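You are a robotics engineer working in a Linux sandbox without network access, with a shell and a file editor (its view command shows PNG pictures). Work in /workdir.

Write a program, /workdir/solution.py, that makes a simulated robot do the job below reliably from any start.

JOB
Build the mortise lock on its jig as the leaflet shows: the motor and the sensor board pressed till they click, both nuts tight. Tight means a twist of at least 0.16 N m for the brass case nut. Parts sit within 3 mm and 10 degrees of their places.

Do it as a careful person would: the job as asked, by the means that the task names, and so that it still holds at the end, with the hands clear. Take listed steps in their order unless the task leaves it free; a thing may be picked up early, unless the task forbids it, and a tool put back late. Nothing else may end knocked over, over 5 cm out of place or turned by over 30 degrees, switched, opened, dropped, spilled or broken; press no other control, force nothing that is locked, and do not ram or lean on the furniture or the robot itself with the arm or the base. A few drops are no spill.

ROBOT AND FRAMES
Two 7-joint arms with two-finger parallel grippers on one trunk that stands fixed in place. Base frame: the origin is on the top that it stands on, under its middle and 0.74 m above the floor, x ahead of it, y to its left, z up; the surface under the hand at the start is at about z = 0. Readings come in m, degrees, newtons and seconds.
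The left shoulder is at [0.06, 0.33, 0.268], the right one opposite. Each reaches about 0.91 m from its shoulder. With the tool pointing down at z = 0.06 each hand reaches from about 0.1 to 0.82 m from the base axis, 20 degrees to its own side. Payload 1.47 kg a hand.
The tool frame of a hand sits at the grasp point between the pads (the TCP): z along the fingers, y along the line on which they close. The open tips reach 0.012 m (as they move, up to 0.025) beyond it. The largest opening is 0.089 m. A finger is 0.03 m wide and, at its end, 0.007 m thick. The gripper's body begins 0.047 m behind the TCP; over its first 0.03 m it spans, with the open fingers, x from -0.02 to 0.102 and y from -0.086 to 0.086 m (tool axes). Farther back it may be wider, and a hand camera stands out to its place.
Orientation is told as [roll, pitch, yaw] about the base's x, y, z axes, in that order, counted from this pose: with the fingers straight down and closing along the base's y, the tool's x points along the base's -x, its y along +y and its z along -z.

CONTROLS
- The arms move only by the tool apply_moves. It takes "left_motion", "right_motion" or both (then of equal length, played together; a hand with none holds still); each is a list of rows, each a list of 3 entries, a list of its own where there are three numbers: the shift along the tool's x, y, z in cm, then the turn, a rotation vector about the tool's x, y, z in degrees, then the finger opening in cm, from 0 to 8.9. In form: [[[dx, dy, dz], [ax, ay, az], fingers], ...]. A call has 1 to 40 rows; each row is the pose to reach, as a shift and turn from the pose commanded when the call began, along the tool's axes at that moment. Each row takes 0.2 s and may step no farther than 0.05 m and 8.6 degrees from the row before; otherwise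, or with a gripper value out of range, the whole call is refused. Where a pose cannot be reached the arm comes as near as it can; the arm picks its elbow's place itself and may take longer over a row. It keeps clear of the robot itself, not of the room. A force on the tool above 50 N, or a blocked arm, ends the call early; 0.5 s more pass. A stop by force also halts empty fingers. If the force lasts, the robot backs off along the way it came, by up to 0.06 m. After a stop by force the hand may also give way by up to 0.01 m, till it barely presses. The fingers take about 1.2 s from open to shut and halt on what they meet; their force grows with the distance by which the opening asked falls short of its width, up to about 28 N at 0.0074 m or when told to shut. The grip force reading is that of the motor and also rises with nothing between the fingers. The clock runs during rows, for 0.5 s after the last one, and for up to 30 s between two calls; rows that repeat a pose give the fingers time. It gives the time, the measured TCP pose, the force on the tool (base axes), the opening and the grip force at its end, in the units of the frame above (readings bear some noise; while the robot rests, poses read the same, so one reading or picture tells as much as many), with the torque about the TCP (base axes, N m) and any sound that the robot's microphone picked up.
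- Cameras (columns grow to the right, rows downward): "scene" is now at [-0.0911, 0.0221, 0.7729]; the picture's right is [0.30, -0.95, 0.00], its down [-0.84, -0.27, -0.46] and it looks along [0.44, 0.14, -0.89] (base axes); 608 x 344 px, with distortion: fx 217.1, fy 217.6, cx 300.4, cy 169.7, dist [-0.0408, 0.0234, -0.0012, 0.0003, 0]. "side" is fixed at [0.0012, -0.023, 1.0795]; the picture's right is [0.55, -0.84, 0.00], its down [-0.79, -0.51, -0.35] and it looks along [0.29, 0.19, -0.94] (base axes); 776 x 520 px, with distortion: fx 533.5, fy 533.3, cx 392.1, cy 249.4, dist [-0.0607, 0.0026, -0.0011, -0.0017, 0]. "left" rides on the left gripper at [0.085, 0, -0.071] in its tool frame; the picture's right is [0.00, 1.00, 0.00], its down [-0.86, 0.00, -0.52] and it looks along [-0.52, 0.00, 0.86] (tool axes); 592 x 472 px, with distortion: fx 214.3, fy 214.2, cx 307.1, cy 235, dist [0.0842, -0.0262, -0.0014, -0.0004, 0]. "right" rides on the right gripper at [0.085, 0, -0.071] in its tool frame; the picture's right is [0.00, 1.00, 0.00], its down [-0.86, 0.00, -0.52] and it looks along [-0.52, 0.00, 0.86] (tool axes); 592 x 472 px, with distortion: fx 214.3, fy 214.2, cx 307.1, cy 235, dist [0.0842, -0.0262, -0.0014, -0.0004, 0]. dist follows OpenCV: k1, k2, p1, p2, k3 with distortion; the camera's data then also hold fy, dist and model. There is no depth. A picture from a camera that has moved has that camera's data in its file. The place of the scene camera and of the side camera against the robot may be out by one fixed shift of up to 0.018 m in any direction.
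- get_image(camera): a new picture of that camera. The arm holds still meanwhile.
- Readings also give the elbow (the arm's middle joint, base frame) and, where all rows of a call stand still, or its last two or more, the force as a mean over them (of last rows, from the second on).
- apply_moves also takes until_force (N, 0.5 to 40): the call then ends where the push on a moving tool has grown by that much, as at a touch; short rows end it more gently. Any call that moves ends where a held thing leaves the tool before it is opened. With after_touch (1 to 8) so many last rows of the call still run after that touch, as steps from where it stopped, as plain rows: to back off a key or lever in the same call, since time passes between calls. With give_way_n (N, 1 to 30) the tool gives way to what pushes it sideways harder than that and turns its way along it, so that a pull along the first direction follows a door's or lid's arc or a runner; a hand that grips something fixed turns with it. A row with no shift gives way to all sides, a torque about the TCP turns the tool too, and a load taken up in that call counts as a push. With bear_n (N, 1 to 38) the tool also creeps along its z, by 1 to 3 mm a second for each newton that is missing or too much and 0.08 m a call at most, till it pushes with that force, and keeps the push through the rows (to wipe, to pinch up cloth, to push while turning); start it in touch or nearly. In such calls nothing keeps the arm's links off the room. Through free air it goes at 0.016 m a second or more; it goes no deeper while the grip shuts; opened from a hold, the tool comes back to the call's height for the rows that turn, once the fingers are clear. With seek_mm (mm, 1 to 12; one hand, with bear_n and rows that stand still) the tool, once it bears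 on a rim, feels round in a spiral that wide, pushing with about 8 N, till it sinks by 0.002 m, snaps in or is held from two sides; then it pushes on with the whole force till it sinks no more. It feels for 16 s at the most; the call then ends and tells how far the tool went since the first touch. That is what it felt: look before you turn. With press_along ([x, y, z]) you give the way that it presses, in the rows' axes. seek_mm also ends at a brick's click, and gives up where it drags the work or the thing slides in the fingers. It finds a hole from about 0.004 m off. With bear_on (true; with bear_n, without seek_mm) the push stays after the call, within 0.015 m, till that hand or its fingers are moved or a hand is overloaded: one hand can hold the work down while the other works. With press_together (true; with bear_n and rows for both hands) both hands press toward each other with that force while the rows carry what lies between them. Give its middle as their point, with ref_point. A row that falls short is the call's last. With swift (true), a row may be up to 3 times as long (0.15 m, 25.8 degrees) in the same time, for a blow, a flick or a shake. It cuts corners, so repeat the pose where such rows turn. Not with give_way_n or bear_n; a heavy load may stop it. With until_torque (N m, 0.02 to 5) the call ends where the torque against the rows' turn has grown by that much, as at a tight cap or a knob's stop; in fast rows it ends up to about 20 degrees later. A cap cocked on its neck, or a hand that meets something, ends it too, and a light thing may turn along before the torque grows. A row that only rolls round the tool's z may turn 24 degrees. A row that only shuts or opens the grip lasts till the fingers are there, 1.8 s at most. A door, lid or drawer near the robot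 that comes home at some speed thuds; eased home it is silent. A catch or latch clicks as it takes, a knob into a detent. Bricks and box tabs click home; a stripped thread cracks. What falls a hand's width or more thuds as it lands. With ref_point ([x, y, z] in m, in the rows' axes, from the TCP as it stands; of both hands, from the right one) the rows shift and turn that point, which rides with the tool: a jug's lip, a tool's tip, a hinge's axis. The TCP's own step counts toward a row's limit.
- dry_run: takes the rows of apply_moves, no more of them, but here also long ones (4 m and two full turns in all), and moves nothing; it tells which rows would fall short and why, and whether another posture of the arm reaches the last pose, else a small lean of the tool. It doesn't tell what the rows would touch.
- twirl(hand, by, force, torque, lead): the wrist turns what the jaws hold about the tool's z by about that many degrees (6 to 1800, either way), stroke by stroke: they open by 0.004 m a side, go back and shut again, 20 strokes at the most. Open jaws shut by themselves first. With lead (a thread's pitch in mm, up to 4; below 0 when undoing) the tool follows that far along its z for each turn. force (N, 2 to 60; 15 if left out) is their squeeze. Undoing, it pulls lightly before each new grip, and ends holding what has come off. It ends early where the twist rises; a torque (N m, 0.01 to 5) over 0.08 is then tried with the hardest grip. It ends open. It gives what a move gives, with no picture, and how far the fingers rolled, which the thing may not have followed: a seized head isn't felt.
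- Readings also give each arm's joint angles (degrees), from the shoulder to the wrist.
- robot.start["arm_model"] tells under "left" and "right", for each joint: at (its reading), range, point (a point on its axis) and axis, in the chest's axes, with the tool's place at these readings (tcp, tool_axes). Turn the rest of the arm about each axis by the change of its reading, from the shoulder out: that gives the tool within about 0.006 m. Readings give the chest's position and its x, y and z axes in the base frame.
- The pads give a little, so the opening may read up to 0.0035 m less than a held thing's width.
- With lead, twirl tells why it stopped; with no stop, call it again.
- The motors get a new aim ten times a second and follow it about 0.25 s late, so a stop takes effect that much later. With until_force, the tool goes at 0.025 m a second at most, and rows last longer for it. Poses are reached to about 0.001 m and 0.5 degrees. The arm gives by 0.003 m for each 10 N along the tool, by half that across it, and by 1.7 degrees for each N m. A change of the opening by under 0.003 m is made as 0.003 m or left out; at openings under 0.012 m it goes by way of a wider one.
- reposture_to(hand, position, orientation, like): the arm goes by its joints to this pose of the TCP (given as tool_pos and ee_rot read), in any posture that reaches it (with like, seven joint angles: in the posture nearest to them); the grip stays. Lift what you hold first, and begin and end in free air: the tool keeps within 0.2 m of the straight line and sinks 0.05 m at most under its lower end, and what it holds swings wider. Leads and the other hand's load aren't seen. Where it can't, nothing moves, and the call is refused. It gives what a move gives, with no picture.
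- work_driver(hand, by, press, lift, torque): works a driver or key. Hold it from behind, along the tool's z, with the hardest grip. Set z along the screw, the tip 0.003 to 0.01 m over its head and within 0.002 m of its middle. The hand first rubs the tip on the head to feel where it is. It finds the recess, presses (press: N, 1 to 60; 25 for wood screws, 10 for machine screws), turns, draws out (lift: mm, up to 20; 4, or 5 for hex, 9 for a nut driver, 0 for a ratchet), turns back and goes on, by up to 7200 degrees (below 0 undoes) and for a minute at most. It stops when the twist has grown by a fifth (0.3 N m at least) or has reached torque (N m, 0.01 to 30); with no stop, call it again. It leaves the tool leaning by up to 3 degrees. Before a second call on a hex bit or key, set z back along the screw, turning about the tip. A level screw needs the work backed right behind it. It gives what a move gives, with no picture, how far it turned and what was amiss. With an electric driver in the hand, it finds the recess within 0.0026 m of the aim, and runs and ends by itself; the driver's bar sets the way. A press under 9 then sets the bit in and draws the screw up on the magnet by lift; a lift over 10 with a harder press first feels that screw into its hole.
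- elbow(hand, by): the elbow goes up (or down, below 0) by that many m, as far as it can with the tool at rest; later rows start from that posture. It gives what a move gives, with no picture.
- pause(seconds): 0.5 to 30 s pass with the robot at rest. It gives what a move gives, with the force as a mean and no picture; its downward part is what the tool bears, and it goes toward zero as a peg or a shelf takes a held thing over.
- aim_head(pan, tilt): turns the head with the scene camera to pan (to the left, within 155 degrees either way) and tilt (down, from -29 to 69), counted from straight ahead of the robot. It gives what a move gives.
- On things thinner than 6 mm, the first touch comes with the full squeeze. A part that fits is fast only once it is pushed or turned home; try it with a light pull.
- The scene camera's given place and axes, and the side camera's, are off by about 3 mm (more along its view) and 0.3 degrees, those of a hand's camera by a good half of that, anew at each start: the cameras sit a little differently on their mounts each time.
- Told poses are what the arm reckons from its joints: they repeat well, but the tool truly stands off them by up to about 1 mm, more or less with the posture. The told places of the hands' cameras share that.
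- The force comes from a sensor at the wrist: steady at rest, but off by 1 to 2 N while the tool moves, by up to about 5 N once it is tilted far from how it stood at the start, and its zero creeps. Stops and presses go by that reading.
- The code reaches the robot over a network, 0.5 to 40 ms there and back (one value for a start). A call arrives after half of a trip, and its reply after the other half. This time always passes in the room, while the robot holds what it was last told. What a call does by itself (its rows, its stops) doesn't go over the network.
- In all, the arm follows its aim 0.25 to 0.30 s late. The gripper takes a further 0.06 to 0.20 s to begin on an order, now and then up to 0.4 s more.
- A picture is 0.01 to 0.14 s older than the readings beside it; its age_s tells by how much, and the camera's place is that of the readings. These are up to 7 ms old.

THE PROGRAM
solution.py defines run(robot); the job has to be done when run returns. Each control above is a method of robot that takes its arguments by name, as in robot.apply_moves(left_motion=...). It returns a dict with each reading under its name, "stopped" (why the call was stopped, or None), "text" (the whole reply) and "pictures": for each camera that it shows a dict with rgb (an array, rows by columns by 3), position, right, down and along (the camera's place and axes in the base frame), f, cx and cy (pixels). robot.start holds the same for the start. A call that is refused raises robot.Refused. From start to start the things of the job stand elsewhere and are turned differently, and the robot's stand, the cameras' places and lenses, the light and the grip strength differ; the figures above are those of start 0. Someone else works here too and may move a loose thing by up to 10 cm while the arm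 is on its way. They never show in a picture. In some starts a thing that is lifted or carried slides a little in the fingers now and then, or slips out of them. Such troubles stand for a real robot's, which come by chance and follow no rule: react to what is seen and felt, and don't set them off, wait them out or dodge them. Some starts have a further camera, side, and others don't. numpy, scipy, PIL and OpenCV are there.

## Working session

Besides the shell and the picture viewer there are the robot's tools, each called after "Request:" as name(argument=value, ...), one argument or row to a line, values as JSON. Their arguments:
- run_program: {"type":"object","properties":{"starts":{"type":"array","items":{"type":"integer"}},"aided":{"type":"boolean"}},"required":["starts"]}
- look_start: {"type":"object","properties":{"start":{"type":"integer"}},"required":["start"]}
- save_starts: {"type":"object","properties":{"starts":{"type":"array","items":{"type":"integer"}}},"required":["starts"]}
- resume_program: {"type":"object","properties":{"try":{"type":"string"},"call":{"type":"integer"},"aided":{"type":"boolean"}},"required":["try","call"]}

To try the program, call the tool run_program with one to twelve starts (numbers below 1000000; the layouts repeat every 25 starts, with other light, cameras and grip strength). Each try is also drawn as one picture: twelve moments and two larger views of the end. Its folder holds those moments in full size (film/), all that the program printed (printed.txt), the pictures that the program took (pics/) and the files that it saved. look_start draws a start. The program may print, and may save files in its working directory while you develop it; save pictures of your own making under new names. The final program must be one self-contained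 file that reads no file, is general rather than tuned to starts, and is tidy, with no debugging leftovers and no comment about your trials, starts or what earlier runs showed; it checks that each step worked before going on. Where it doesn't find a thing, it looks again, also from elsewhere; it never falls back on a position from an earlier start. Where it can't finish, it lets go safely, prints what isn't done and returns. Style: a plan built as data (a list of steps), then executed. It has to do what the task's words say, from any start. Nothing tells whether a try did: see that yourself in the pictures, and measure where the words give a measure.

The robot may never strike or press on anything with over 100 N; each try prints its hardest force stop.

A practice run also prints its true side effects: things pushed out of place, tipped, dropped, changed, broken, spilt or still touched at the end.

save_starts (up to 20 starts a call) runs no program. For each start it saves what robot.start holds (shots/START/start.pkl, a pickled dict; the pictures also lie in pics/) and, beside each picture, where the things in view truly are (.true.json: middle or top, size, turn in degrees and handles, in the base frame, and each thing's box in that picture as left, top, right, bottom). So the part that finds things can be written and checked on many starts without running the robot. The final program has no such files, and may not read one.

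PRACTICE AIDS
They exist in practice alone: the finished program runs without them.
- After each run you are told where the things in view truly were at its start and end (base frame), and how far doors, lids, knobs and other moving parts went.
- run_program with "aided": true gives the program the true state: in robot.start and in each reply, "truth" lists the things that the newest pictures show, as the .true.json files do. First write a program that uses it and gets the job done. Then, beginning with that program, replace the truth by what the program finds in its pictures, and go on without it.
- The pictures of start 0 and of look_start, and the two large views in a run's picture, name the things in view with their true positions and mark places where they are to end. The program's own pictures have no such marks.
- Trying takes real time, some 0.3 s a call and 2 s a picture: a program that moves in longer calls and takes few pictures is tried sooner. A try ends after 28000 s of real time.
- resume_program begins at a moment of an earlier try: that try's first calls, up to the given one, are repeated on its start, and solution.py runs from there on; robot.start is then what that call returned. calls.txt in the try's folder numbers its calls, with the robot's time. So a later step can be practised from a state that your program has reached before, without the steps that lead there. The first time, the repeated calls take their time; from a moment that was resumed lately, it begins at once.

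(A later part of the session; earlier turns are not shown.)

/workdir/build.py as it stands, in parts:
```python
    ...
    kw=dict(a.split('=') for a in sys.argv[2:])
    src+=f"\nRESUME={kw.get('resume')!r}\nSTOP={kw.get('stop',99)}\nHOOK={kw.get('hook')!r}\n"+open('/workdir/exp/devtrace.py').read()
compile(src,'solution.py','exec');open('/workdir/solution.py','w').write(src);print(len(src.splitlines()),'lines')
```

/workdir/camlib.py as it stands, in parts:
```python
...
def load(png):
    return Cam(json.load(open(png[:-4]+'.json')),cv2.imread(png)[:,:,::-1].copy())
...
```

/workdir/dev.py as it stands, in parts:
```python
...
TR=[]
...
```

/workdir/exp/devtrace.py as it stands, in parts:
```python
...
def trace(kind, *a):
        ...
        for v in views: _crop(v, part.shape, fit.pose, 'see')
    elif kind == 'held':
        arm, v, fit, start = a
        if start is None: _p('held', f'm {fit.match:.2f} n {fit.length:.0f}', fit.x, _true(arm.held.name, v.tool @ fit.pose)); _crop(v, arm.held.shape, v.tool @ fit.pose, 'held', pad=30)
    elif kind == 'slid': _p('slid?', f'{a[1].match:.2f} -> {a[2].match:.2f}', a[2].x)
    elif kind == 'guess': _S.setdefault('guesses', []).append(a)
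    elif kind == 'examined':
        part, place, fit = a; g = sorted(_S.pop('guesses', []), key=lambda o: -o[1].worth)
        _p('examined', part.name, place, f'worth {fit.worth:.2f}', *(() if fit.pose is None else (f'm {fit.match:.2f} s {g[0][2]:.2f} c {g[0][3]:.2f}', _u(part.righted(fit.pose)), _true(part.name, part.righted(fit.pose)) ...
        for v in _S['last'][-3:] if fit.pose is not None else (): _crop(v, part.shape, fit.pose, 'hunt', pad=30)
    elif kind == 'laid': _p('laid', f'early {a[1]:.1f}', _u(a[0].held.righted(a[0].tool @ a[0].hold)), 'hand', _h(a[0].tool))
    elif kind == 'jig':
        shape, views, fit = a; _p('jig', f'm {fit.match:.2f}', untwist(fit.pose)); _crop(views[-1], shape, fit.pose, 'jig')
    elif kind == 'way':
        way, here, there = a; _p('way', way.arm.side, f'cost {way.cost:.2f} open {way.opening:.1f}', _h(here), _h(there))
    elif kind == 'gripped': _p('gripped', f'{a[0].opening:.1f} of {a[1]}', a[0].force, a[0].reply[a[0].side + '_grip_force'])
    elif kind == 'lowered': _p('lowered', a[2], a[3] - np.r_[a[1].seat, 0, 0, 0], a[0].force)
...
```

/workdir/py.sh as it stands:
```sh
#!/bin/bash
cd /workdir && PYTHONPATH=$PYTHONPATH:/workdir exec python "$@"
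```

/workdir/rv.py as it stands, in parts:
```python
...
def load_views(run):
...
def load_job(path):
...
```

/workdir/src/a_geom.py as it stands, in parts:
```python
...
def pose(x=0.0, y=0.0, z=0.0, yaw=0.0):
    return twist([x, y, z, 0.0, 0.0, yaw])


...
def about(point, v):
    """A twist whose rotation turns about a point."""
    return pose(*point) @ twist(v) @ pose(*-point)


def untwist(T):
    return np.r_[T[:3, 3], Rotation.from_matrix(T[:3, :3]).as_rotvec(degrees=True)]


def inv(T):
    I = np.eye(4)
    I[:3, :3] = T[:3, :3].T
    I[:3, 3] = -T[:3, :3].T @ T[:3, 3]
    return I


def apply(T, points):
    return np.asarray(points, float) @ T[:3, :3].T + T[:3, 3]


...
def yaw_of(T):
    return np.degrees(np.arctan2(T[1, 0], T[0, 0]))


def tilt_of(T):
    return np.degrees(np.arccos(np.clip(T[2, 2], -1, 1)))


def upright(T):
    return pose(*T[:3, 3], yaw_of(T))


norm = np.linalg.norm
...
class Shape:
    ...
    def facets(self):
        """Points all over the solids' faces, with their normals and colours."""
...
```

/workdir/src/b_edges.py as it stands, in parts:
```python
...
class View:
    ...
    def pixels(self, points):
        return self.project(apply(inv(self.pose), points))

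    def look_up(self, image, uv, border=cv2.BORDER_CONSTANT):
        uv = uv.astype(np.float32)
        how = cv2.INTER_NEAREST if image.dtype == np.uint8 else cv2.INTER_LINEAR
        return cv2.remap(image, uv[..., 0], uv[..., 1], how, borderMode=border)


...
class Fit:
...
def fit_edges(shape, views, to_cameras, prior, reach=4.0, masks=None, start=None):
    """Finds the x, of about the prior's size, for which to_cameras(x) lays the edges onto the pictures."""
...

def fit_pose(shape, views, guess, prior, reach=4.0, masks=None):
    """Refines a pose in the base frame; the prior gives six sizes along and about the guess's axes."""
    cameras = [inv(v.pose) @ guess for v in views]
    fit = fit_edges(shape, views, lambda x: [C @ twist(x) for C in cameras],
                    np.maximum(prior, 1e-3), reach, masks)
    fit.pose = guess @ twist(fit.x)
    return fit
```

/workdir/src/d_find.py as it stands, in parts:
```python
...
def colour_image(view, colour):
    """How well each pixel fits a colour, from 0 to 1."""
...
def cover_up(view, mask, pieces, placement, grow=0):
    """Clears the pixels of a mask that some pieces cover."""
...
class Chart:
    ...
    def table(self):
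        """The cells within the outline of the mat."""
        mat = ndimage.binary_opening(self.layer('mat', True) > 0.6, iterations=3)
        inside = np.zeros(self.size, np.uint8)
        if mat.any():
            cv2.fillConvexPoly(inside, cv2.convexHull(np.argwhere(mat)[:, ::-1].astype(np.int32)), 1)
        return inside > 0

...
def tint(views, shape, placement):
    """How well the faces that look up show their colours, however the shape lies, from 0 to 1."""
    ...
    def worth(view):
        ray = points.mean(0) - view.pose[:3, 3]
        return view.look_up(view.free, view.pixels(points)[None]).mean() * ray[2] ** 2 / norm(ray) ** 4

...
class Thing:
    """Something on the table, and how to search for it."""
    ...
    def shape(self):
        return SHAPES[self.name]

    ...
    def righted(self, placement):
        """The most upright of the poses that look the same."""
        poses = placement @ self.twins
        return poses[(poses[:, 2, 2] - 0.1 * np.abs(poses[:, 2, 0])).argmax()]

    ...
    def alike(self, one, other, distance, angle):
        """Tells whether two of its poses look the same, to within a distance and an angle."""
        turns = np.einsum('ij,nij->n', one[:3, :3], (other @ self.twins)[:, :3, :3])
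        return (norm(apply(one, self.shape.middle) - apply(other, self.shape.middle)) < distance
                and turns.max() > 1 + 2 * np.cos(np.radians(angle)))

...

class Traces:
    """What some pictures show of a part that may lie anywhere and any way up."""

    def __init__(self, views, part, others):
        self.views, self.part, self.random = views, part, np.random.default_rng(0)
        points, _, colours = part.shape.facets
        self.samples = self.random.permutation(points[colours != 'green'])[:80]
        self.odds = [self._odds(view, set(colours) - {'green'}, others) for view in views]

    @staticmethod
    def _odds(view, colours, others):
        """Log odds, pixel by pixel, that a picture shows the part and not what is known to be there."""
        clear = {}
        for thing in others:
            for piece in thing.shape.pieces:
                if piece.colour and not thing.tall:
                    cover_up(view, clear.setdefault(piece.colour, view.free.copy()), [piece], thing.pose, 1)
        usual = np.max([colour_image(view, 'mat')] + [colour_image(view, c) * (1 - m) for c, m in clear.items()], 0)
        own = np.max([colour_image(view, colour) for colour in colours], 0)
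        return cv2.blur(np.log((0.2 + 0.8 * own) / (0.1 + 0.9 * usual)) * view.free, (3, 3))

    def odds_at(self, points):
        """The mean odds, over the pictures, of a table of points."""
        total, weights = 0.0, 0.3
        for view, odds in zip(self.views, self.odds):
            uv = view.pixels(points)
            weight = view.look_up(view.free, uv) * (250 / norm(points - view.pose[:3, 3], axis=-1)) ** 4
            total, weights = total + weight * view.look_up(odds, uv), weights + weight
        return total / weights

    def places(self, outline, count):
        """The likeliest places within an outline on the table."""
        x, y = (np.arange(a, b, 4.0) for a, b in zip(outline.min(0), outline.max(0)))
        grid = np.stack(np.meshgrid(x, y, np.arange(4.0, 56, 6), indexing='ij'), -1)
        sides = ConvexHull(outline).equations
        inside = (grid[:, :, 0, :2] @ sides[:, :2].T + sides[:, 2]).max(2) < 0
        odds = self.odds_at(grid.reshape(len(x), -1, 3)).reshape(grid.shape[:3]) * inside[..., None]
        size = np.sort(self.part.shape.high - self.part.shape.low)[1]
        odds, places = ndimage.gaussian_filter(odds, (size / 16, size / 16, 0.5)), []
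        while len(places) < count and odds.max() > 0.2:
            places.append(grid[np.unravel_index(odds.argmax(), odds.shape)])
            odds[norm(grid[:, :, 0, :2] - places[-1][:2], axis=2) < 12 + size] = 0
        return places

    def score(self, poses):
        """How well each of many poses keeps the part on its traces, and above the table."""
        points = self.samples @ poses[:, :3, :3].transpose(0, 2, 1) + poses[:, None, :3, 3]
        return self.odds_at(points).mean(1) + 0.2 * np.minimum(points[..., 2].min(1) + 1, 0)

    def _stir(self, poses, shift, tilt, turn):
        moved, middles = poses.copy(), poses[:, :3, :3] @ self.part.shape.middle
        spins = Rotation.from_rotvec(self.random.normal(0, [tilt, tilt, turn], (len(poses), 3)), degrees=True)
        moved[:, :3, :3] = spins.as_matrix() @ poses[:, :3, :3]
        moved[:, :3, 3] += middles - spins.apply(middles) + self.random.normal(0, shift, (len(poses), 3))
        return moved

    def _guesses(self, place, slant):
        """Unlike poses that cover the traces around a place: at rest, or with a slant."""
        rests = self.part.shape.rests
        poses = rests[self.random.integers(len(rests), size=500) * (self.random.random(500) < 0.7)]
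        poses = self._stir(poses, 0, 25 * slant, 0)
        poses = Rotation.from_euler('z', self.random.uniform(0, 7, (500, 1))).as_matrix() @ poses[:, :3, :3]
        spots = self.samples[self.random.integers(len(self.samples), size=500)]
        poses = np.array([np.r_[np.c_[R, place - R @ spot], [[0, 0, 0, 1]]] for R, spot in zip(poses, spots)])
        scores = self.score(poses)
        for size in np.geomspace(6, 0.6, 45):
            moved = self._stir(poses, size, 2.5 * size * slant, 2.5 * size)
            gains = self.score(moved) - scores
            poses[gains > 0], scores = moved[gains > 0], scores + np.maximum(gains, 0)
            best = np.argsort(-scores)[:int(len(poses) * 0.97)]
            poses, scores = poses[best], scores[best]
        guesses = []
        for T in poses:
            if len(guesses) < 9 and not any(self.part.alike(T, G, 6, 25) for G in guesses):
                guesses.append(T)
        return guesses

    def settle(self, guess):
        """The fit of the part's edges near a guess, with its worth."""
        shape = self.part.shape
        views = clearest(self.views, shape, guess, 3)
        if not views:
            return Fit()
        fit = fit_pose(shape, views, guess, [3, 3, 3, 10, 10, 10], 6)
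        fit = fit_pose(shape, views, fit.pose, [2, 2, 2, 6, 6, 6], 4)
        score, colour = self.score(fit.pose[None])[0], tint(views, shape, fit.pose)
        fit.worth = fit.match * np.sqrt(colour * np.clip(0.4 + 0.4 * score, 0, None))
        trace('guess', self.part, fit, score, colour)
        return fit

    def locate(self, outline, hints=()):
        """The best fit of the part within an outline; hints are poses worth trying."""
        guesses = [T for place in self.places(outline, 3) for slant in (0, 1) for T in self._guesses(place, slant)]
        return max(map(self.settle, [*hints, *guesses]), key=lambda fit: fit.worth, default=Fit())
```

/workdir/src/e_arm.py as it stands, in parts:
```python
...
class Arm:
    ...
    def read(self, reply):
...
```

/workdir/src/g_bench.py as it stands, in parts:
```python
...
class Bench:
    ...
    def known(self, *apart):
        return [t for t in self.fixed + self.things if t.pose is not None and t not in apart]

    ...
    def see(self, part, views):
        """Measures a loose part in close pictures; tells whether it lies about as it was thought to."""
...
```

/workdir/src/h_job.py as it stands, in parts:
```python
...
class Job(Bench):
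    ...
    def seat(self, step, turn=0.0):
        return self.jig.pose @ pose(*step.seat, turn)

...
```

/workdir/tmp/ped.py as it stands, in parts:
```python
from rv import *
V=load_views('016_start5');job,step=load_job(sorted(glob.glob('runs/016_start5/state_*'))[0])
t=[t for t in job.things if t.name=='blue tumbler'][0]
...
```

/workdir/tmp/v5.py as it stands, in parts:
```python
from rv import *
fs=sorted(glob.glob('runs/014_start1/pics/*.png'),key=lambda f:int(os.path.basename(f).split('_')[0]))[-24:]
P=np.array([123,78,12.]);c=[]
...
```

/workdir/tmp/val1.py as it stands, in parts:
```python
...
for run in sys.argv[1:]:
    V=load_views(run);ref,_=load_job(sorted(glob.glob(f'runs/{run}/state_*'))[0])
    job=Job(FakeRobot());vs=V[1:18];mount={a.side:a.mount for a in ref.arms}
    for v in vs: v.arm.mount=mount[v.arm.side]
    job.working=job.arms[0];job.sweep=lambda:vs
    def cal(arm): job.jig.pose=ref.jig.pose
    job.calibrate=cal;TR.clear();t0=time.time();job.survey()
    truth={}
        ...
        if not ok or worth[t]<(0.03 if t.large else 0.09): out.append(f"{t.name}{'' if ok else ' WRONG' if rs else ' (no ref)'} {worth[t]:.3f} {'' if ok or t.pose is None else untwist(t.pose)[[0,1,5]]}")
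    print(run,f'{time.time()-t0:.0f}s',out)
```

```bash
cd /workdir && cat > tmp/val3.py <<'E'
from rv import *
import sys,time,surv
def report(tag,part,vs,job,true=None,hints=()):
    TR.clear();t0=time.time();fit=Traces(vs,part,job.known(part)).locate(job.bare[:,:2],hints)
    g=sorted([o for o in TR if o[0]=='guess'],key=lambda o:-o[2].worth)
    if not g: print(tag,part.name,'nothing');return fit
    T=part.righted(fit.pose);nxt=[round(float(o[2].worth),2) for o in g if not part.alike(o[2].pose,fit.pose,4,15)][:2]
    ok='' if true is None else 'ok' if part.alike(T,true,3,10) else 'WRONG'
    print(f'{tag} {part.name:14} w {fit.worth:.2f} m {fit.match:.2f} s {g[0][3]:.2f} c {g[0][4]:.2f} next {nxt} {ok}',*(() if ok=='ok' else (apply(T,part.shape.middle).round(),f'tilt {tilt_of(T):.0f} yaw {yaw_of(T):.0f}')),f'{time.time()-t0:.0f}s')
    return fit
if sys.argv[1]=='drops':
    V=load_views('016_start5');job,step=load_job('runs/016_start5/state_0380.pkl');part=[t for t in job.things if t.name==step.part][0]
    for ids in ((75,76),(77,78),(75,76,77,78)): report(ids,part,[V[i] for i in ids],job)
    V=load_views('014_start1');s=sorted(glob.glob('runs/016_start5/state_*'))[0]
    st=pickle.load(open(sorted(glob.glob('runs/014_start1/state_*'))[-1],'rb'));job.fitted={}
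    for t in job.things: t.pose=None
    order=[]
    for d in st['things']:
        t=next(t for t in job.things if t.name==d['name'] and t not in order);order.append(t);t.pose=d['pose']
    nuts=[t for t in job.things if t.name=='nut'];print([t.pose is not None and untwist(t.pose)[:3] for t in nuts],len(V))
    for ids in ((-1,-2),(-3,-4),(-1,-2,-3,-4)): report(ids,nuts[0],[V[i] for i in ids],job)
else:
  for run in sys.argv[1:]:
    V=load_views(run);states=sorted(glob.glob(f'runs/{run}/state_*'))
    pics=[pickle.load(open(s,'rb'))['pics'] for s in states]+[len(V)-1]
    for s,a,b in zip(states,pics,pics[1:]):
        job,step=load_job(s);vs=V[a+1:b+1]
        part=next(t for t in job.things if t.name==step.part and t not in job.fitted)
        if part.pose is None or len(vs)!=7: continue
        part.pose=upright(part.pose);job.see(part,vs[:2])
        report('loose',part,vs[:2],job,part.pose)
        report('seat ',part,vs[5:7],job,job.seat(step))
E
./py.sh tmp/val3.py drops 2>&1 | tail; (./py.sh tmp/val3.py 018_start7 > tmp/o1.txt & ./py.sh tmp/val3.py 018_start3 >tmp/o2.txt; wait); sort -s -k1,1 tmp/o1.txt; grep -v " ok " tmp/o2.txt; awk '/ ok /{for(i=1;i<=NF;i++)if($i=="w")printf "%s ",$(i+1)}' tmp/o2.txt
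```

```text
(75, 76) copper tumbler w 0.33 m 0.39 s 1.44 c 0.71 next [0.32, 0.31]  [405. 360.  22.] tilt 61 yaw -158 2s
(77, 78) copper tumbler w 0.75 m 0.71 s 2.04 c 0.91 next [0.24, 0.24]  [400. 358.  12.] tilt 24 yaw -94 2s
(75, 76, 77, 78) copper tumbler w 0.46 m 0.54 s 0.90 c 0.95 next [0.41, 0.31]  [404. 347.  18.] tilt 96 yaw 170 3s
[False, array([388.12, -81.16,   0.  ])] 73
(-1, -2) nut            w 0.66 m 0.62 s 2.09 c 0.90 next [0.46, 0.45]  [122.  77.  13.] tilt 88 yaw -99 2s
(-3, -4) nut            w 0.58 m 0.64 s 1.17 c 0.95 next [0.55, 0.5]  [123.  77.  14.] tilt 91 yaw -97 2s
(-1, -2, -3, -4) nut            w 0.67 m 0.64 s 1.98 c 0.92 next [0.48, 0.48]  [122.  77.  12.] tilt 89 yaw -100 3s
loose spring         w 0.83 m 0.85 s 1.80 c 0.86 next [0.65, 0.6] ok 2s
loose latch bolt     w 0.85 m 0.78 s 1.98 c 0.97 next [0.66, 0.64] ok 2s
loose dead bolt      w 0.83 m 0.77 s 1.94 c 0.98 next [0.44, 0.35] ok 2s
loose follower       w 0.65 m 0.68 s 1.65 c 0.87 next [0.29, 0.27] ok 2s
loose brass tumbler  w 0.54 m 0.59 s 1.56 c 0.84 next [0.28, 0.27] WRONG [398. 360.  27.] tilt 84 yaw -175 2s
loose blue tumbler   w 0.56 m 0.52 s 1.91 c 0.98 next [0.41, 0.31] WRONG [397. 412.  26.] tilt 96 yaw 4 2s
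loose copper tumbler w 0.65 m 0.63 s 1.73 c 0.96 next [0.43, 0.41] WRONG [396. 447.  24.] tilt 96 yaw 2 2s
loose sensor board   w 0.56 m 0.61 s 1.20 c 0.98 next [0.56, 0.56] ok 2s
loose motor          w 0.62 m 0.68 s 1.35 c 0.87 next [0.59, 0.35] ok 2s
loose black gear     w 0.34 m 0.38 s 1.28 c 0.87 next [0.32, 0.31] WRONG [299. -86.  11.] tilt 98 yaw -147 2s
loose white gear     w 0.73 m 0.70 s 1.98 c 0.92 next [0.48, 0.48] ok 2s
loose sleeve         w 0.18 m 0.29 s 1.43 c 0.37 next [0.18, 0.14] WRONG [567. 511.  11.] tilt 59 yaw 2 2s
loose sleeve         w 0.75 m 0.89 s 1.85 c 0.62 next [0.34, 0.22] ok 2s
loose cover          w 0.63 m 0.78 s 0.81 c 0.91 next [0.53, 0.42] WRONG [ 362. -294.    4.] tilt 180 yaw -112 3s
loose nut            w 0.78 m 0.84 s 1.52 c 0.86 next [0.35, 0.32] ok 2s
loose nut            w 0.86 m 0.82 s 1.92 c 0.94 next [0.42, 0.41] ok 2s
loose bar            w 0.78 m 0.82 s 1.60 c 0.88 next [0.63, 0.63] WRONG [398. 582.  38.] tilt 10 yaw -86 2s
seat  spring         w 0.82 m 0.80 s 1.98 c 0.88 next [0.77, 0.73] ok 2s
seat  latch bolt     w 0.55 m 0.74 s 0.93 c 0.72 next [0.54, 0.51] ok 2s
seat  dead bolt      w 0.39 m 0.65 s 0.51 c 0.60 next [0.35, 0.35] WRONG [405. 280.  59.] tilt 41 yaw 1 2s
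seat  follower       w 0.45 m 0.62 s 0.75 c 0.73 next [0.45, 0.38] WRONG [514. 389.  56.] tilt 149 yaw -156 2s
seat  brass tumbler  w 0.33 m 0.40 s 0.91 c 0.89 next [0.28, 0.26] WRONG [312. 175.  30.] tilt 94 yaw -180 2s
seat  blue tumbler   w 0.37 m 0.36 s 1.83 c 0.94 next [0.3, 0.3] WRONG [295. 175.  26.] tilt 95 yaw 0 2s
seat  copper tumbler w 0.06 m 0.54 s 0.63 c 0.02 next [0.05, 0.05] WRONG [185. 275.  62.] tilt 37 yaw -114 2s
seat  sensor board   w 0.12 m 0.26 s 0.48 c 0.35 next [0.11, 0.11] WRONG [348.  63.   7.] tilt 67 yaw 71 2s
seat  motor          w 0.25 m 0.48 s 1.98 c 0.23 next [0.23, 0.23] WRONG [436.  83.  56.] tilt 91 yaw -4 2s
seat  black gear     w 0.48 m 0.49 s 1.61 c 0.94 next [0.4, 0.38] WRONG [317. 110.  17.] tilt 140 yaw -128 2s
seat  white gear     w 0.49 m 0.54 s 1.54 c 0.84 next [0.44, 0.43] WRONG [160. 250.  50.] tilt 26 yaw -117 2s
seat  sleeve         w 0.51 m 0.73 s 1.24 c 0.53 next [0.35, 0.34] ok 2s
seat  sleeve         w 0.47 m 0.72 s 1.11 c 0.51 next [0.37, 0.35] ok 2s
seat  cover          w 0.28 m 0.38 s 0.42 c 0.94 next [0.22, 0.2] WRONG [300. 184.  16.] tilt 175 yaw 93 3s
seat  nut            w 0.22 m 0.35 s 0.93 c 0.52 next [0.21, 0.21] WRONG [521. 128.  41.] tilt 30 yaw 72 2s
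seat  nut            w 0.28 m 0.37 s 0.89 c 0.75 next [0.24, 0.24] WRONG [267. 143.  35.] tilt 38 yaw 132 2s
seat  bar            w 0.25 m 0.46 s 0.03 c 0.73 next [0.24, 0.23] WRONG [302. 208.  35.] tilt 3 yaw 10 2s
seat  latch bolt     w 0.42 m 0.57 s 0.74 c 0.76 next [0.37, 0.29] WRONG [321. 241.  20.] tilt 172 yaw 90 2s
loose dead bolt      w 0.85 m 0.81 s 1.89 c 0.94 next [0.65, 0.53] WRONG [266. 701.  52.] tilt 153 yaw 3 2s
seat  dead bolt      w 0.18 m 0.35 s 0.06 c 0.63 next [0.15, 0.14] WRONG [345.  63.  18.] tilt 90 yaw -117 2s
seat  follower       w 0.24 m 0.55 s 0.95 c 0.24 next [0.24, 0.17] WRONG [480.  68.  59.] tilt 154 yaw -29 2s
loose brass tumbler  w 0.39 m 0.44 s 1.61 c 0.78 next [0.26, 0.22] WRONG [408. 362.  27.] tilt 85 yaw -7 2s
seat  brass tumbler  w 0.23 m 0.26 s 1.21 c 0.87 next [0.2, 0.2] WRONG [316. 168.  23.] tilt 87 yaw -78 2s
loose blue tumbler   w 0.32 m 0.32 s 1.67 c 0.96 next [0.31, 0.27] WRONG [412. 431.  19.] tilt 95 yaw 5 1s
seat  blue tumbler   w 0.41 m 0.39 s 2.00 c 0.95 next [0.33, 0.27] WRONG [302. 175.  34.] tilt 96 yaw 2 2s
loose copper tumbler w 0.45 m 0.45 s 1.67 c 0.95 next [0.45, 0.31] WRONG [416. 465.  22.] tilt 96 yaw 171 2s
seat  copper tumbler w 0.06 m 0.51 s 0.64 c 0.02 next [0.05, 0.05] WRONG [192. 267.  68.] tilt 37 yaw -117 2s
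loose sensor board   w 0.40 m 0.94 s 2.11 c 0.14 next [0.39, 0.39] WRONG [579.  27.  40.] tilt 107 yaw -97 2s
seat  sensor board   w 0.12 m 0.39 s 0.92 c 0.13 next [0.1, 0.1] WRONG [352.  68.  11.] tilt 111 yaw 177 2s
loose motor          w 0.50 m 0.53 s 1.38 c 0.93 next [0.42, 0.42] WRONG [169.  87.   7.] tilt 175 yaw 37 2s
seat  motor          w 0.19 m 0.33 s 2.01 c 0.27 next [0.12, 0.12] WRONG [181. 240.  66.] tilt 32 yaw 34 2s
loose black gear     w 0.41 m 0.50 s 1.56 c 0.67 next [0.28, 0.27] WRONG [ 10. 184.  47.] tilt 90 yaw -23 2s
seat  black gear     w 0.40 m 0.38 s 1.84 c 0.98 next [0.39, 0.38] WRONG [317. 109.  17.] tilt 141 yaw 63 2s
seat  white gear     w 0.47 m 0.50 s 1.49 c 0.88 next [0.46, 0.44] WRONG [161. 237.  59.] tilt 153 yaw -126 2s
seat  cover          w 0.28 m 0.40 s 0.38 c 0.90 next [0.2, 0.17] WRONG [302. 192.  18.] tilt 176 yaw 91 3s
seat  nut            w 0.23 m 0.28 s 0.92 c 0.89 next [0.22, 0.2] WRONG [267. 143.  34.] tilt 40 yaw 131 2s
loose bar            w 0.77 m 0.78 s 1.62 c 0.92 next [0.7, 0.59] WRONG [437. 598.  40.] tilt 8 yaw -91 2s
seat  bar            w 0.19 m 0.30 s 0.50 c 0.68 next [0.18, 0.18] WRONG [328. 204.  31.] tilt 21 yaw 7 2s
0.79 0.82 0.64 0.53 0.68 0.74 0.52 0.68 0.46 0.67 0.84 0.68 0.86 
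```

```bash
cd /workdir && python - <<'E'
def sub(path, a, b, count=1):
    s=open(path).read()
    assert a in s, (path, a)
    open(path,'w').write(s.replace(a,b,count))
s=open('src/b_edges.py').read()
i=s.index('def fit_pose')
s=s[:i]+'''def fit_pose(shape, views, guess, prior, reach=4.0, masks=None):
    """Refines a pose in the base frame; the prior gives six sizes along and about the base's axes."""
    middle, cameras = apply(guess, shape.middle), [inv(v.pose) for v in views]
    fit = fit_edges(shape, views, lambda x: [C @ about(middle, x) @ guess for C in cameras],
                    np.maximum(prior, 1e-3), reach, masks)
    fit.pose = about(middle, fit.x) @ guess
    return fit
'''
open('src/b_edges.py','w').write(s)
s=open('src/d_find.py').read()
i=s.index('class Traces:')
s=s[:i]+'''class Traces:
    """What some pictures show of a part that may lie anywhere and any way up."""

    def __init__(self, views, part, others):
        self.views, self.part, self.others, self.random = views, part, others, np.random.default_rng(0)
        points, normals, colours = part.shape.facets
        chosen = self.random.permutation(np.flatnonzero(colours != 'green'))[:150]
        self.samples, self.normals = points[chosen], normals[chosen]
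        self.odds = [self._odds(view, set(colours[chosen])) for view in views]

    def _odds(self, view, colours):
        """Log odds, pixel by pixel, that a picture shows the part and not what is known to be there."""
        clear = {}
        for thing in self.others:
            for piece in thing.shape.pieces:
                if piece.colour and not thing.tall:
                    cover_up(view, clear.setdefault(piece.colour, view.free.copy()), [piece], thing.pose, 1)
        usual = np.max([colour_image(view, 'mat')] + [colour_image(view, c) * (1 - m) for c, m in clear.items()], 0)
        own = np.max([colour_image(view, colour) for colour in colours], 0)
        return cv2.blur(np.log((0.3 + 0.7 * own) / (0.15 + 0.85 * usual)) * view.free, (3, 3))

    def odds_at(self, points, normals=None):
        """The mean odds, over the pictures, of a table of points; with normals, each counts by the area it shows."""
        total, weights = 0.0, 0.5
        for view, odds in zip(self.views, self.odds):
            uv, rays = view.pixels(points), view.pose[:3, 3] - points
            distance = norm(rays, axis=-1)
            shown = 1 if normals is None else 4 * np.maximum((rays * normals).sum(-1), 0) / distance
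            weight = view.look_up(view.free, uv) * (250 / distance) ** 2
            total, weights = total + weight * shown * view.look_up(odds, uv), weights + weight
        return total / weights

    def clearance(self, points):
        return np.min([thing.clearance(points) for thing in self.others], 0)

    def places(self, outline, count):
        """The likeliest places within an outline on the table."""
        x, y = (np.arange(a, b, 4.0) for a, b in zip(outline.min(0), outline.max(0)))
        grid = np.stack(np.meshgrid(x, y, np.arange(4.0, 56, 6), indexing='ij'), -1)
        sides = ConvexHull(outline).equations
        inside = (grid[:, :, 0, :2] @ sides[:, :2].T + sides[:, 2]).max(2) < 0
        odds = self.odds_at(grid.reshape(len(x), -1, 3)).reshape(grid.shape[:3]) * inside[..., None]
        size = np.sort(self.part.shape.high - self.part.shape.low)[1]
        gaps = self.clearance(grid[odds > 0])
        odds[odds > 0] *= (gaps > -3) & (np.minimum(gaps, grid[odds > 0, 2]) < 12 + size / 2)
        odds, places = ndimage.gaussian_filter(odds, (size / 16, size / 16, 0.5)), []
        while len(places) < count and odds.max() > 0.15:
            places.append(grid[np.unravel_index(odds.argmax(), odds.shape)])
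            odds[norm(grid[:, :, 0, :2] - places[-1][:2], axis=2) < 12 + size] = 0
        return places

    def score(self, poses):
        """How well each of many poses covers the part's traces, and keeps above the table."""
        turns = poses[:, :3, :3].transpose(0, 2, 1)
        points = self.samples @ turns + poses[:, None, :3, 3]
        return self.odds_at(points, self.normals @ turns).mean(1) + 0.2 * np.minimum(points[..., 2].min(1) + 1, 0)

    def _stir(self, poses, sizes):
        """Poses shifted and turned at random."""
        moved, middles = poses.copy(), poses[:, :3, :3] @ self.part.shape.middle
        steps = self.random.normal(0, sizes, (len(poses), 6))
        spins = Rotation.from_rotvec(steps[:, 3:], degrees=True)
        moved[:, :3, :3] = spins.as_matrix() @ poses[:, :3, :3]
        moved[:, :3, 3] += middles - spins.apply(middles) + steps[:, :3]
        return moved

    def _guesses(self, place, rests, freedom):
        """Unlike poses that cover the traces around a place, starting from rests on the table."""
        freedom = np.array(freedom)
        poses = self._stir(rests[self.random.integers(len(rests), size=200)], freedom * [0, 0, 0, 25, 25, 0])
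        poses = self._stir(poses, [0, 0, 0, 0, 0, 1000])
        spots = self.samples[self.random.integers(len(self.samples), size=len(poses))]
        poses[:, :3, 3] += (place - np.einsum('nij,nj->ni', poses[:, :3, :3], spots) - poses[:, :3, 3]) * freedom[:3]
        scores = self.score(poses)
        for size in np.geomspace(6, 0.6, 45):
            moved = self._stir(poses, size * freedom * [1, 1, 1, 2.5, 2.5, 2.5])
            gains = self.score(moved) - scores
            poses[gains > 0], scores = moved[gains > 0], scores + np.maximum(gains, 0)
            best = np.argsort(-scores)[:int(len(poses) * 0.98)]
            poses, scores = poses[best], scores[best]
        guesses = []
        for T in poses:
            if len(guesses) < 6 and not any(self.part.alike(T, G, 6, 25) for G in guesses):
                guesses.append(T)
        return guesses

    def _support(self, placement):
        """How likely the part is to stay in a pose: it must touch something, and alone it lies low and steady."""
        shape, points = self.part.shape, apply(placement, self.part.shape.facets[0])
        gaps, low = self.clearance(points), points[:, 2].min()
        steady = (shape.rests[:, 2, :3] @ placement[2, :3]).max() > np.cos(np.radians(10))
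        alone = np.exp(-(low / 4) ** 2) * (1 if steady else 0.5)
        propped = 0.9 * np.exp(-(max(gaps.min(), 0) / 4) ** 2 - (min(low, 0) / 4) ** 2)
        lowest = (shape.rests[:, 2] @ [*shape.centre, 1]).min() / (apply(placement, shape.centre)[2] - low)
        return max(alone, propped) * (gaps > -2.5).mean() ** 3 * lowest ** 0.15

    def _settle(self, guess, freedom=(1,) * 6):
        """The fit of the part's edges near a guess, with its worth."""
        shape, fit = self.part.shape, Fit(pose=guess)
        for reach in (6, 4):
            fit = fit_pose(shape, self.views, fit.pose, np.maximum(freedom, 0.2) * reach / [2, 2, 2, 0.6, 0.6, 0.6], reach)
        scale = np.mean([v.focal[0] / norm(apply(fit.pose, shape.middle) - v.pose[:3, 3]) for v in self.views])
        shown = fit.length / (scale * len(self.views) * 2 * (shape.high - shape.low).sum())
        score, colour = self.score(fit.pose[None])[0], tint(self.views, shape, fit.pose)
        fit.worth = (max(fit.match - 0.15, 0) * self._support(fit.pose)
                     * np.sqrt(shown * np.sqrt(colour) * np.clip(0.5 + 0.4 * score, 0, None)))
        trace('guess', self.part, fit, score, colour, shown, self._support(fit.pose))
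        return fit

    def locate(self, outline, hints=()):
        """The best fit of the part within an outline; hints are poses worth trying."""
        rests, fits = self.part.shape.rests, [self._settle(hint) for hint in hints]
        for place in self.places(outline, 3):
            for some, freedom in ((rests[:1], (1, 1, 0, 0, 0, 1)), (rests[1:], (1, 1, 0, 0, 0, 1)),
                                  (rests[:1], (1, 1, 1, 0, 0, 1)), (rests[:1], (1,) * 6), (rests, (1,) * 6)):
                fits += [self._settle(guess, freedom) for guess in self._guesses(place, some, freedom)]
        for fit in sorted(fits, key=lambda fit: -fit.worth)[:3]:
            flips = [fit.pose @ about(self.part.shape.middle, turn) for turn in 180 * np.eye(6)[3:]]
            fits += map(self._settle, [*flips, *self._stir(np.array([fit.pose] * 5), [1.5, 1.5, 1.5, 9, 9, 9])])
        return max(fits, key=lambda fit: fit.worth, default=Fit())
'''
open('src/d_find.py','w').write(s)
s=open('tmp/val3.py').read()
s=s.replace("    TR.clear();t0=time.time()","""    for v in vs:
        for t in job.known():
            if t.tall: cover_up(v,v.free,t.shape.solids,t.pose,2)
    TR.clear();t0=time.time()""").replace("c {g[0][4]:.2f} next","c {g[0][4]:.2f} sh {g[0][5]:.2f} su {g[0][6]:.2f} next")
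s=s.replace("part.pose=upright(part.pose);job.see(part,vs[:2])","""part.pose=upright(part.pose);job.see(part,vs[:2])
        job.fixed+=[Thing('pedestal',pose=pose(z=-16)@t.pose) for t in load_job(states[0])[0].things if 'tumbler' in t.name]""")
s=s.replace("report('seat ',part,vs[5:7],job,job.seat(step))","report('seat ',part,vs[5:7],job,job.seat(step),[job.seat(step)][:HINT])").replace("if sys.argv[1]=='drops':","HINT=1\nif sys.argv[1]=='drops':")
s=s.replace("    for ids in ((75,76)","    job.fixed+=[Thing('pedestal',pose=pose(z=-16)@t.pose) for t in load_job(sorted(glob.glob('runs/016_start5/state_*'))[0])[0].things if 'tumbler' in t.name]\n    for ids in ((75,76)")
open('tmp/val3.py','w').write(s)
sub('exp/devtrace.py',"c {g[0][3]:.2f}'","c {g[0][3]:.2f} sh {g[0][4]:.2f} su {g[0][5]:.2f}'")
E
./py.sh tmp/val3.py drops 2>&1 | tail; (./py.sh tmp/val3.py 018_start7 > tmp/o1.txt & ./py.sh tmp/val3.py 018_start3 >tmp/o2.txt; wait); sort -s -k1,1 tmp/o1.txt; grep -v " ok " tmp/o2.txt; awk '/ ok /{for(i=1;i<=NF;i++)if($i=="w")printf "%s ",$(i+1)}' tmp/o2.txt
```

```text
(75, 76) copper tumbler w 0.48 m 0.67 s 1.71 c 0.92 sh 1.82 su 0.64 next [0.38, 0.37]  [399. 358.  10.] tilt 23 yaw -94 6s
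(77, 78) copper tumbler w 0.56 m 0.71 s 1.99 c 0.91 sh 1.71 su 0.68 next [0.42, 0.38]  [400. 358.  12.] tilt 24 yaw -94 7s
(75, 76, 77, 78) copper tumbler w 0.55 m 0.69 s 2.05 c 0.92 sh 1.73 su 0.69 next [0.37, 0.37]  [400. 358.  12.] tilt 23 yaw -94 11s
[False, array([388.12, -81.16,   0.  ])] 73
(-1, -2) nut            w 0.45 m 0.62 s 1.54 c 0.90 sh 1.01 su 0.93 next [0.36, 0.31]  [122.  77.  13.] tilt 88 yaw -99 6s
(-3, -4) nut            w 0.49 m 0.63 s 1.19 c 0.96 sh 1.25 su 0.94 next [0.44, 0.41]  [123.  77.  12.] tilt 91 yaw 82 6s
(-1, -2, -3, -4) nut            w 0.45 m 0.61 s 1.63 c 0.93 sh 1.00 su 0.93 next [0.34, 0.33]  [122.  77.  12.] tilt 89 yaw 80 10s
loose spring         w 0.67 m 0.85 s 1.80 c 0.88 sh 0.81 su 0.99 next [0.23, 0.21] ok 5s
loose latch bolt     w 0.83 m 0.75 s 1.63 c 0.97 sh 1.72 su 0.99 next [0.54, 0.54] ok 7s
loose dead bolt      w 0.75 m 0.77 s 1.79 c 0.98 sh 1.32 su 0.96 next [0.32, 0.32] ok 7s
loose follower       w 0.51 m 0.67 s 1.08 c 0.87 sh 1.17 su 0.97 next [0.33, 0.33] ok 7s
loose brass tumbler  w 0.73 m 0.68 s 2.31 c 0.91 sh 1.75 su 0.89 next [0.5, 0.5] ok 6s
loose blue tumbler   w 0.77 m 0.76 s 2.20 c 0.89 sh 1.72 su 0.84 next [0.73, 0.73] ok 6s
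loose copper tumbler w 0.78 m 0.76 s 2.25 c 0.88 sh 1.69 su 0.86 next [0.54, 0.53] ok 6s
loose sensor board   w 0.37 m 0.61 s 1.46 c 0.98 sh 1.76 su 0.59 next [0.27, 0.2] ok 6s
loose motor          w 0.39 m 0.68 s 0.78 c 0.87 sh 1.66 su 0.65 next [0.35, 0.34] ok 7s
loose black gear     w 0.56 m 0.61 s 1.18 c 0.95 sh 1.60 su 1.00 next [0.18, 0.16] ok 6s
loose white gear     w 0.75 m 0.72 s 2.09 c 0.91 sh 1.41 su 0.99 next [0.13, 0.13] ok 6s
loose sleeve         w 0.53 m 0.84 s 0.68 c 0.68 sh 1.06 su 0.93 next [0.14, 0.08] ok 5s
loose sleeve         w 0.58 m 0.89 s 0.80 c 0.65 sh 1.11 su 0.91 next [0.17, 0.14] ok 5s
loose cover          w 0.97 m 0.71 s 2.42 c 0.95 sh 2.08 su 1.00 next [0.58, 0.58] ok 11s
loose nut            w 0.60 m 0.85 s 1.08 c 0.84 sh 1.12 su 0.88 next [0.22, 0.22] ok 5s
loose nut            w 0.62 m 0.82 s 1.14 c 0.94 sh 1.05 su 0.95 next [0.37, 0.34] ok 4s
loose bar            w 0.38 m 0.59 s 1.18 c 0.83 sh 2.16 su 0.61 next [0.34, 0.32] WRONG [302. 278.  22.] tilt 80 yaw 74 5s
seat  spring         w 0.57 m 0.80 s 1.86 c 0.87 sh 0.83 su 0.90 next [0.46, 0.4] ok 5s
seat  latch bolt     w 0.52 m 0.74 s 0.80 c 0.72 sh 1.36 su 0.90 next [0.47, 0.4] ok 7s
seat  dead bolt      w 0.44 m 0.74 s 0.09 c 0.99 sh 1.32 su 0.89 next [0.23, 0.16] ok 7s
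seat  follower       w 0.20 m 0.67 s 0.43 c 0.84 sh 1.20 su 0.45 next [0.16, 0.16] ok 7s
seat  brass tumbler  w 0.60 m 0.70 s 1.04 c 0.92 sh 1.77 su 0.87 next [0.5, 0.42] ok 6s
seat  blue tumbler   w 0.72 m 0.73 s 2.08 c 0.86 sh 1.72 su 0.86 next [0.49, 0.47] ok 3s
seat  copper tumbler w 0.44 m 0.73 s -0.01 c 0.89 sh 1.70 su 0.85 next [0.29, 0.17] ok 3s
seat  sensor board   w 0.31 m 0.47 s 0.60 c 0.96 sh 1.68 su 0.87 next [0.24, 0.2] WRONG [344. 125.  21.] tilt 11 yaw -91 7s
seat  motor          w 0.45 m 0.68 s 0.29 c 0.87 sh 1.77 su 0.85 next [0.36, 0.19] ok 7s
seat  black gear     w 0.40 m 0.56 s 0.72 c 0.93 sh 1.60 su 0.90 next [0.21, 0.21] ok 6s
seat  white gear     w 0.46 m 0.66 s 0.56 c 0.92 sh 1.45 su 0.89 next [0.24, 0.23] ok 6s
seat  sleeve         w 0.33 m 0.74 s 0.30 c 0.53 sh 1.00 su 0.83 next [0.25, 0.22] ok 5s
seat  sleeve         w 0.36 m 0.73 s 0.52 c 0.49 sh 1.11 su 0.84 next [0.22, 0.18] ok 6s
seat  cover          w 0.47 m 0.73 s 0.31 c 0.95 sh 2.09 su 0.71 next [0.31, 0.16] ok 11s
seat  nut            w 0.49 m 0.80 s 0.68 c 0.87 sh 1.06 su 0.87 next [0.34, 0.33] ok 4s
seat  nut            w 0.46 m 0.78 s 0.56 c 0.81 sh 1.07 su 0.87 next [0.32, 0.31] ok 3s
seat  bar            w 0.30 m 0.76 s 0.29 c 0.22 sh 1.16 su 0.85 next [0.27, 0.27] WRONG [366. 246.  20.] tilt 89 yaw -180 5s
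seat  follower       w 0.22 m 0.44 s 0.32 c 0.82 sh 1.27 su 0.89 next [0.2, 0.19] WRONG [303. 222.  29.] tilt 177 yaw -89 7s
seat  sensor board   w 0.26 m 0.44 s 0.57 c 0.96 sh 1.79 su 0.79 next [0.23, 0.21] WRONG [344. 125.  21.] tilt 14 yaw -91 7s
seat  motor          w 0.36 m 0.61 s 0.35 c 0.86 sh 1.39 su 0.86 next [0.35, 0.35] WRONG [296.  92.  21.] tilt 177 yaw 90 7s
loose bar            w 0.24 m 0.62 s 0.56 c 0.36 sh 0.84 su 0.86 next [0.24, 0.21] WRONG [317. 297.  33.] tilt 88 yaw 85 5s
seat  bar            w 0.13 m 0.64 s 0.04 c 0.02 sh 1.66 su 0.75 next [0.12, 0.12] WRONG [362. 154.  29.] tilt 82 yaw 2 5s
0.60 0.54 0.56 0.39 0.48 0.37 0.37 0.60 0.39 0.69 0.59 0.68 0.32 0.55 0.41 0.45 0.33 0.64 0.36 0.51 0.31 0.47 0.31 0.80 0.38 0.61 0.47 0.63 0.42 
```

```bash
cd /workdir; ls; wc -l src/*.py; ls runs | tail -20; cat build.py; cat tr.sh; cat py.sh
```

```text
base.py
build.py
cal0.py
camlib.py
colstat.py
crops.py
det0.py
det1.py
det2.py
dev.py
exp
fit2.py
fit3.py
fitjig.py
fitjig2.py
fitparts.py
lay.py
lay2.py
leaf.py
mont.py
pics
py.sh
reach1.py
reach2.py
runs
rv.py
shots
slides.py
solution.py
src
start0
surv.py
tmp
tr.sh
view.py
  202 src/a_geom.py
  142 src/b_edges.py
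  111 src/c_models.py
  423 src/d_find.py
  224 src/e_arm.py
  131 src/f_plan.py
  228 src/g_bench.py
  357 src/h_job.py
 1818 total
014_start1
015_start1
016_start0
016_start2
016_start3
016_start4
016_start5
016_start6
017_start10
017_start3
017_start4
017_start6
017_start7
017_start8
018_start3
018_start4
018_start6
018_start7
018_start8
019_start0
import sys,glob,re
src=''.join(open(f).read() for f in sorted(glob.glob('/workdir/src/*.py')))
if sys.argv[1]=='final':
    src=re.sub(r'^ *trace\(.*\)\n','',src,flags=re.M)
else:
    kw=dict(a.split('=') for a in sys.argv[2:])
    src+=f"\nRESUME={kw.get('resume')!r}\nSTOP={kw.get('stop',99)}\nHOOK={kw.get('hook')!r}\n"+open('/workdir/exp/devtrace.py').read()
compile(src,'solution.py','exec');open('/workdir/solution.py','w').write(src);print(len(src.splitlines()),'lines')
#!/bin/bash
# usage: tr.sh RUN [from-pattern] [lines] [all]
f=$(ls -d /workdir/runs/$1*|head -1)/trace.txt
awk -v p="${2:-=====}" '$0~p{f=1} f' $f | if [ -z "$4" ]; then grep -v " cand \|found\|play" ; else grep -v " cand \|found"; fi | awk '!(/ dry / && prev) {print} {prev=/ dry /}' | sed 's/  */ /g; s/np.float64//g; s/array//g' | cut -c1-${W:-190} | head -${3:-60}
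#!/bin/bash
cd /workdir && PYTHONPATH=$PYTHONPATH:/workdir exec python "$@"
```

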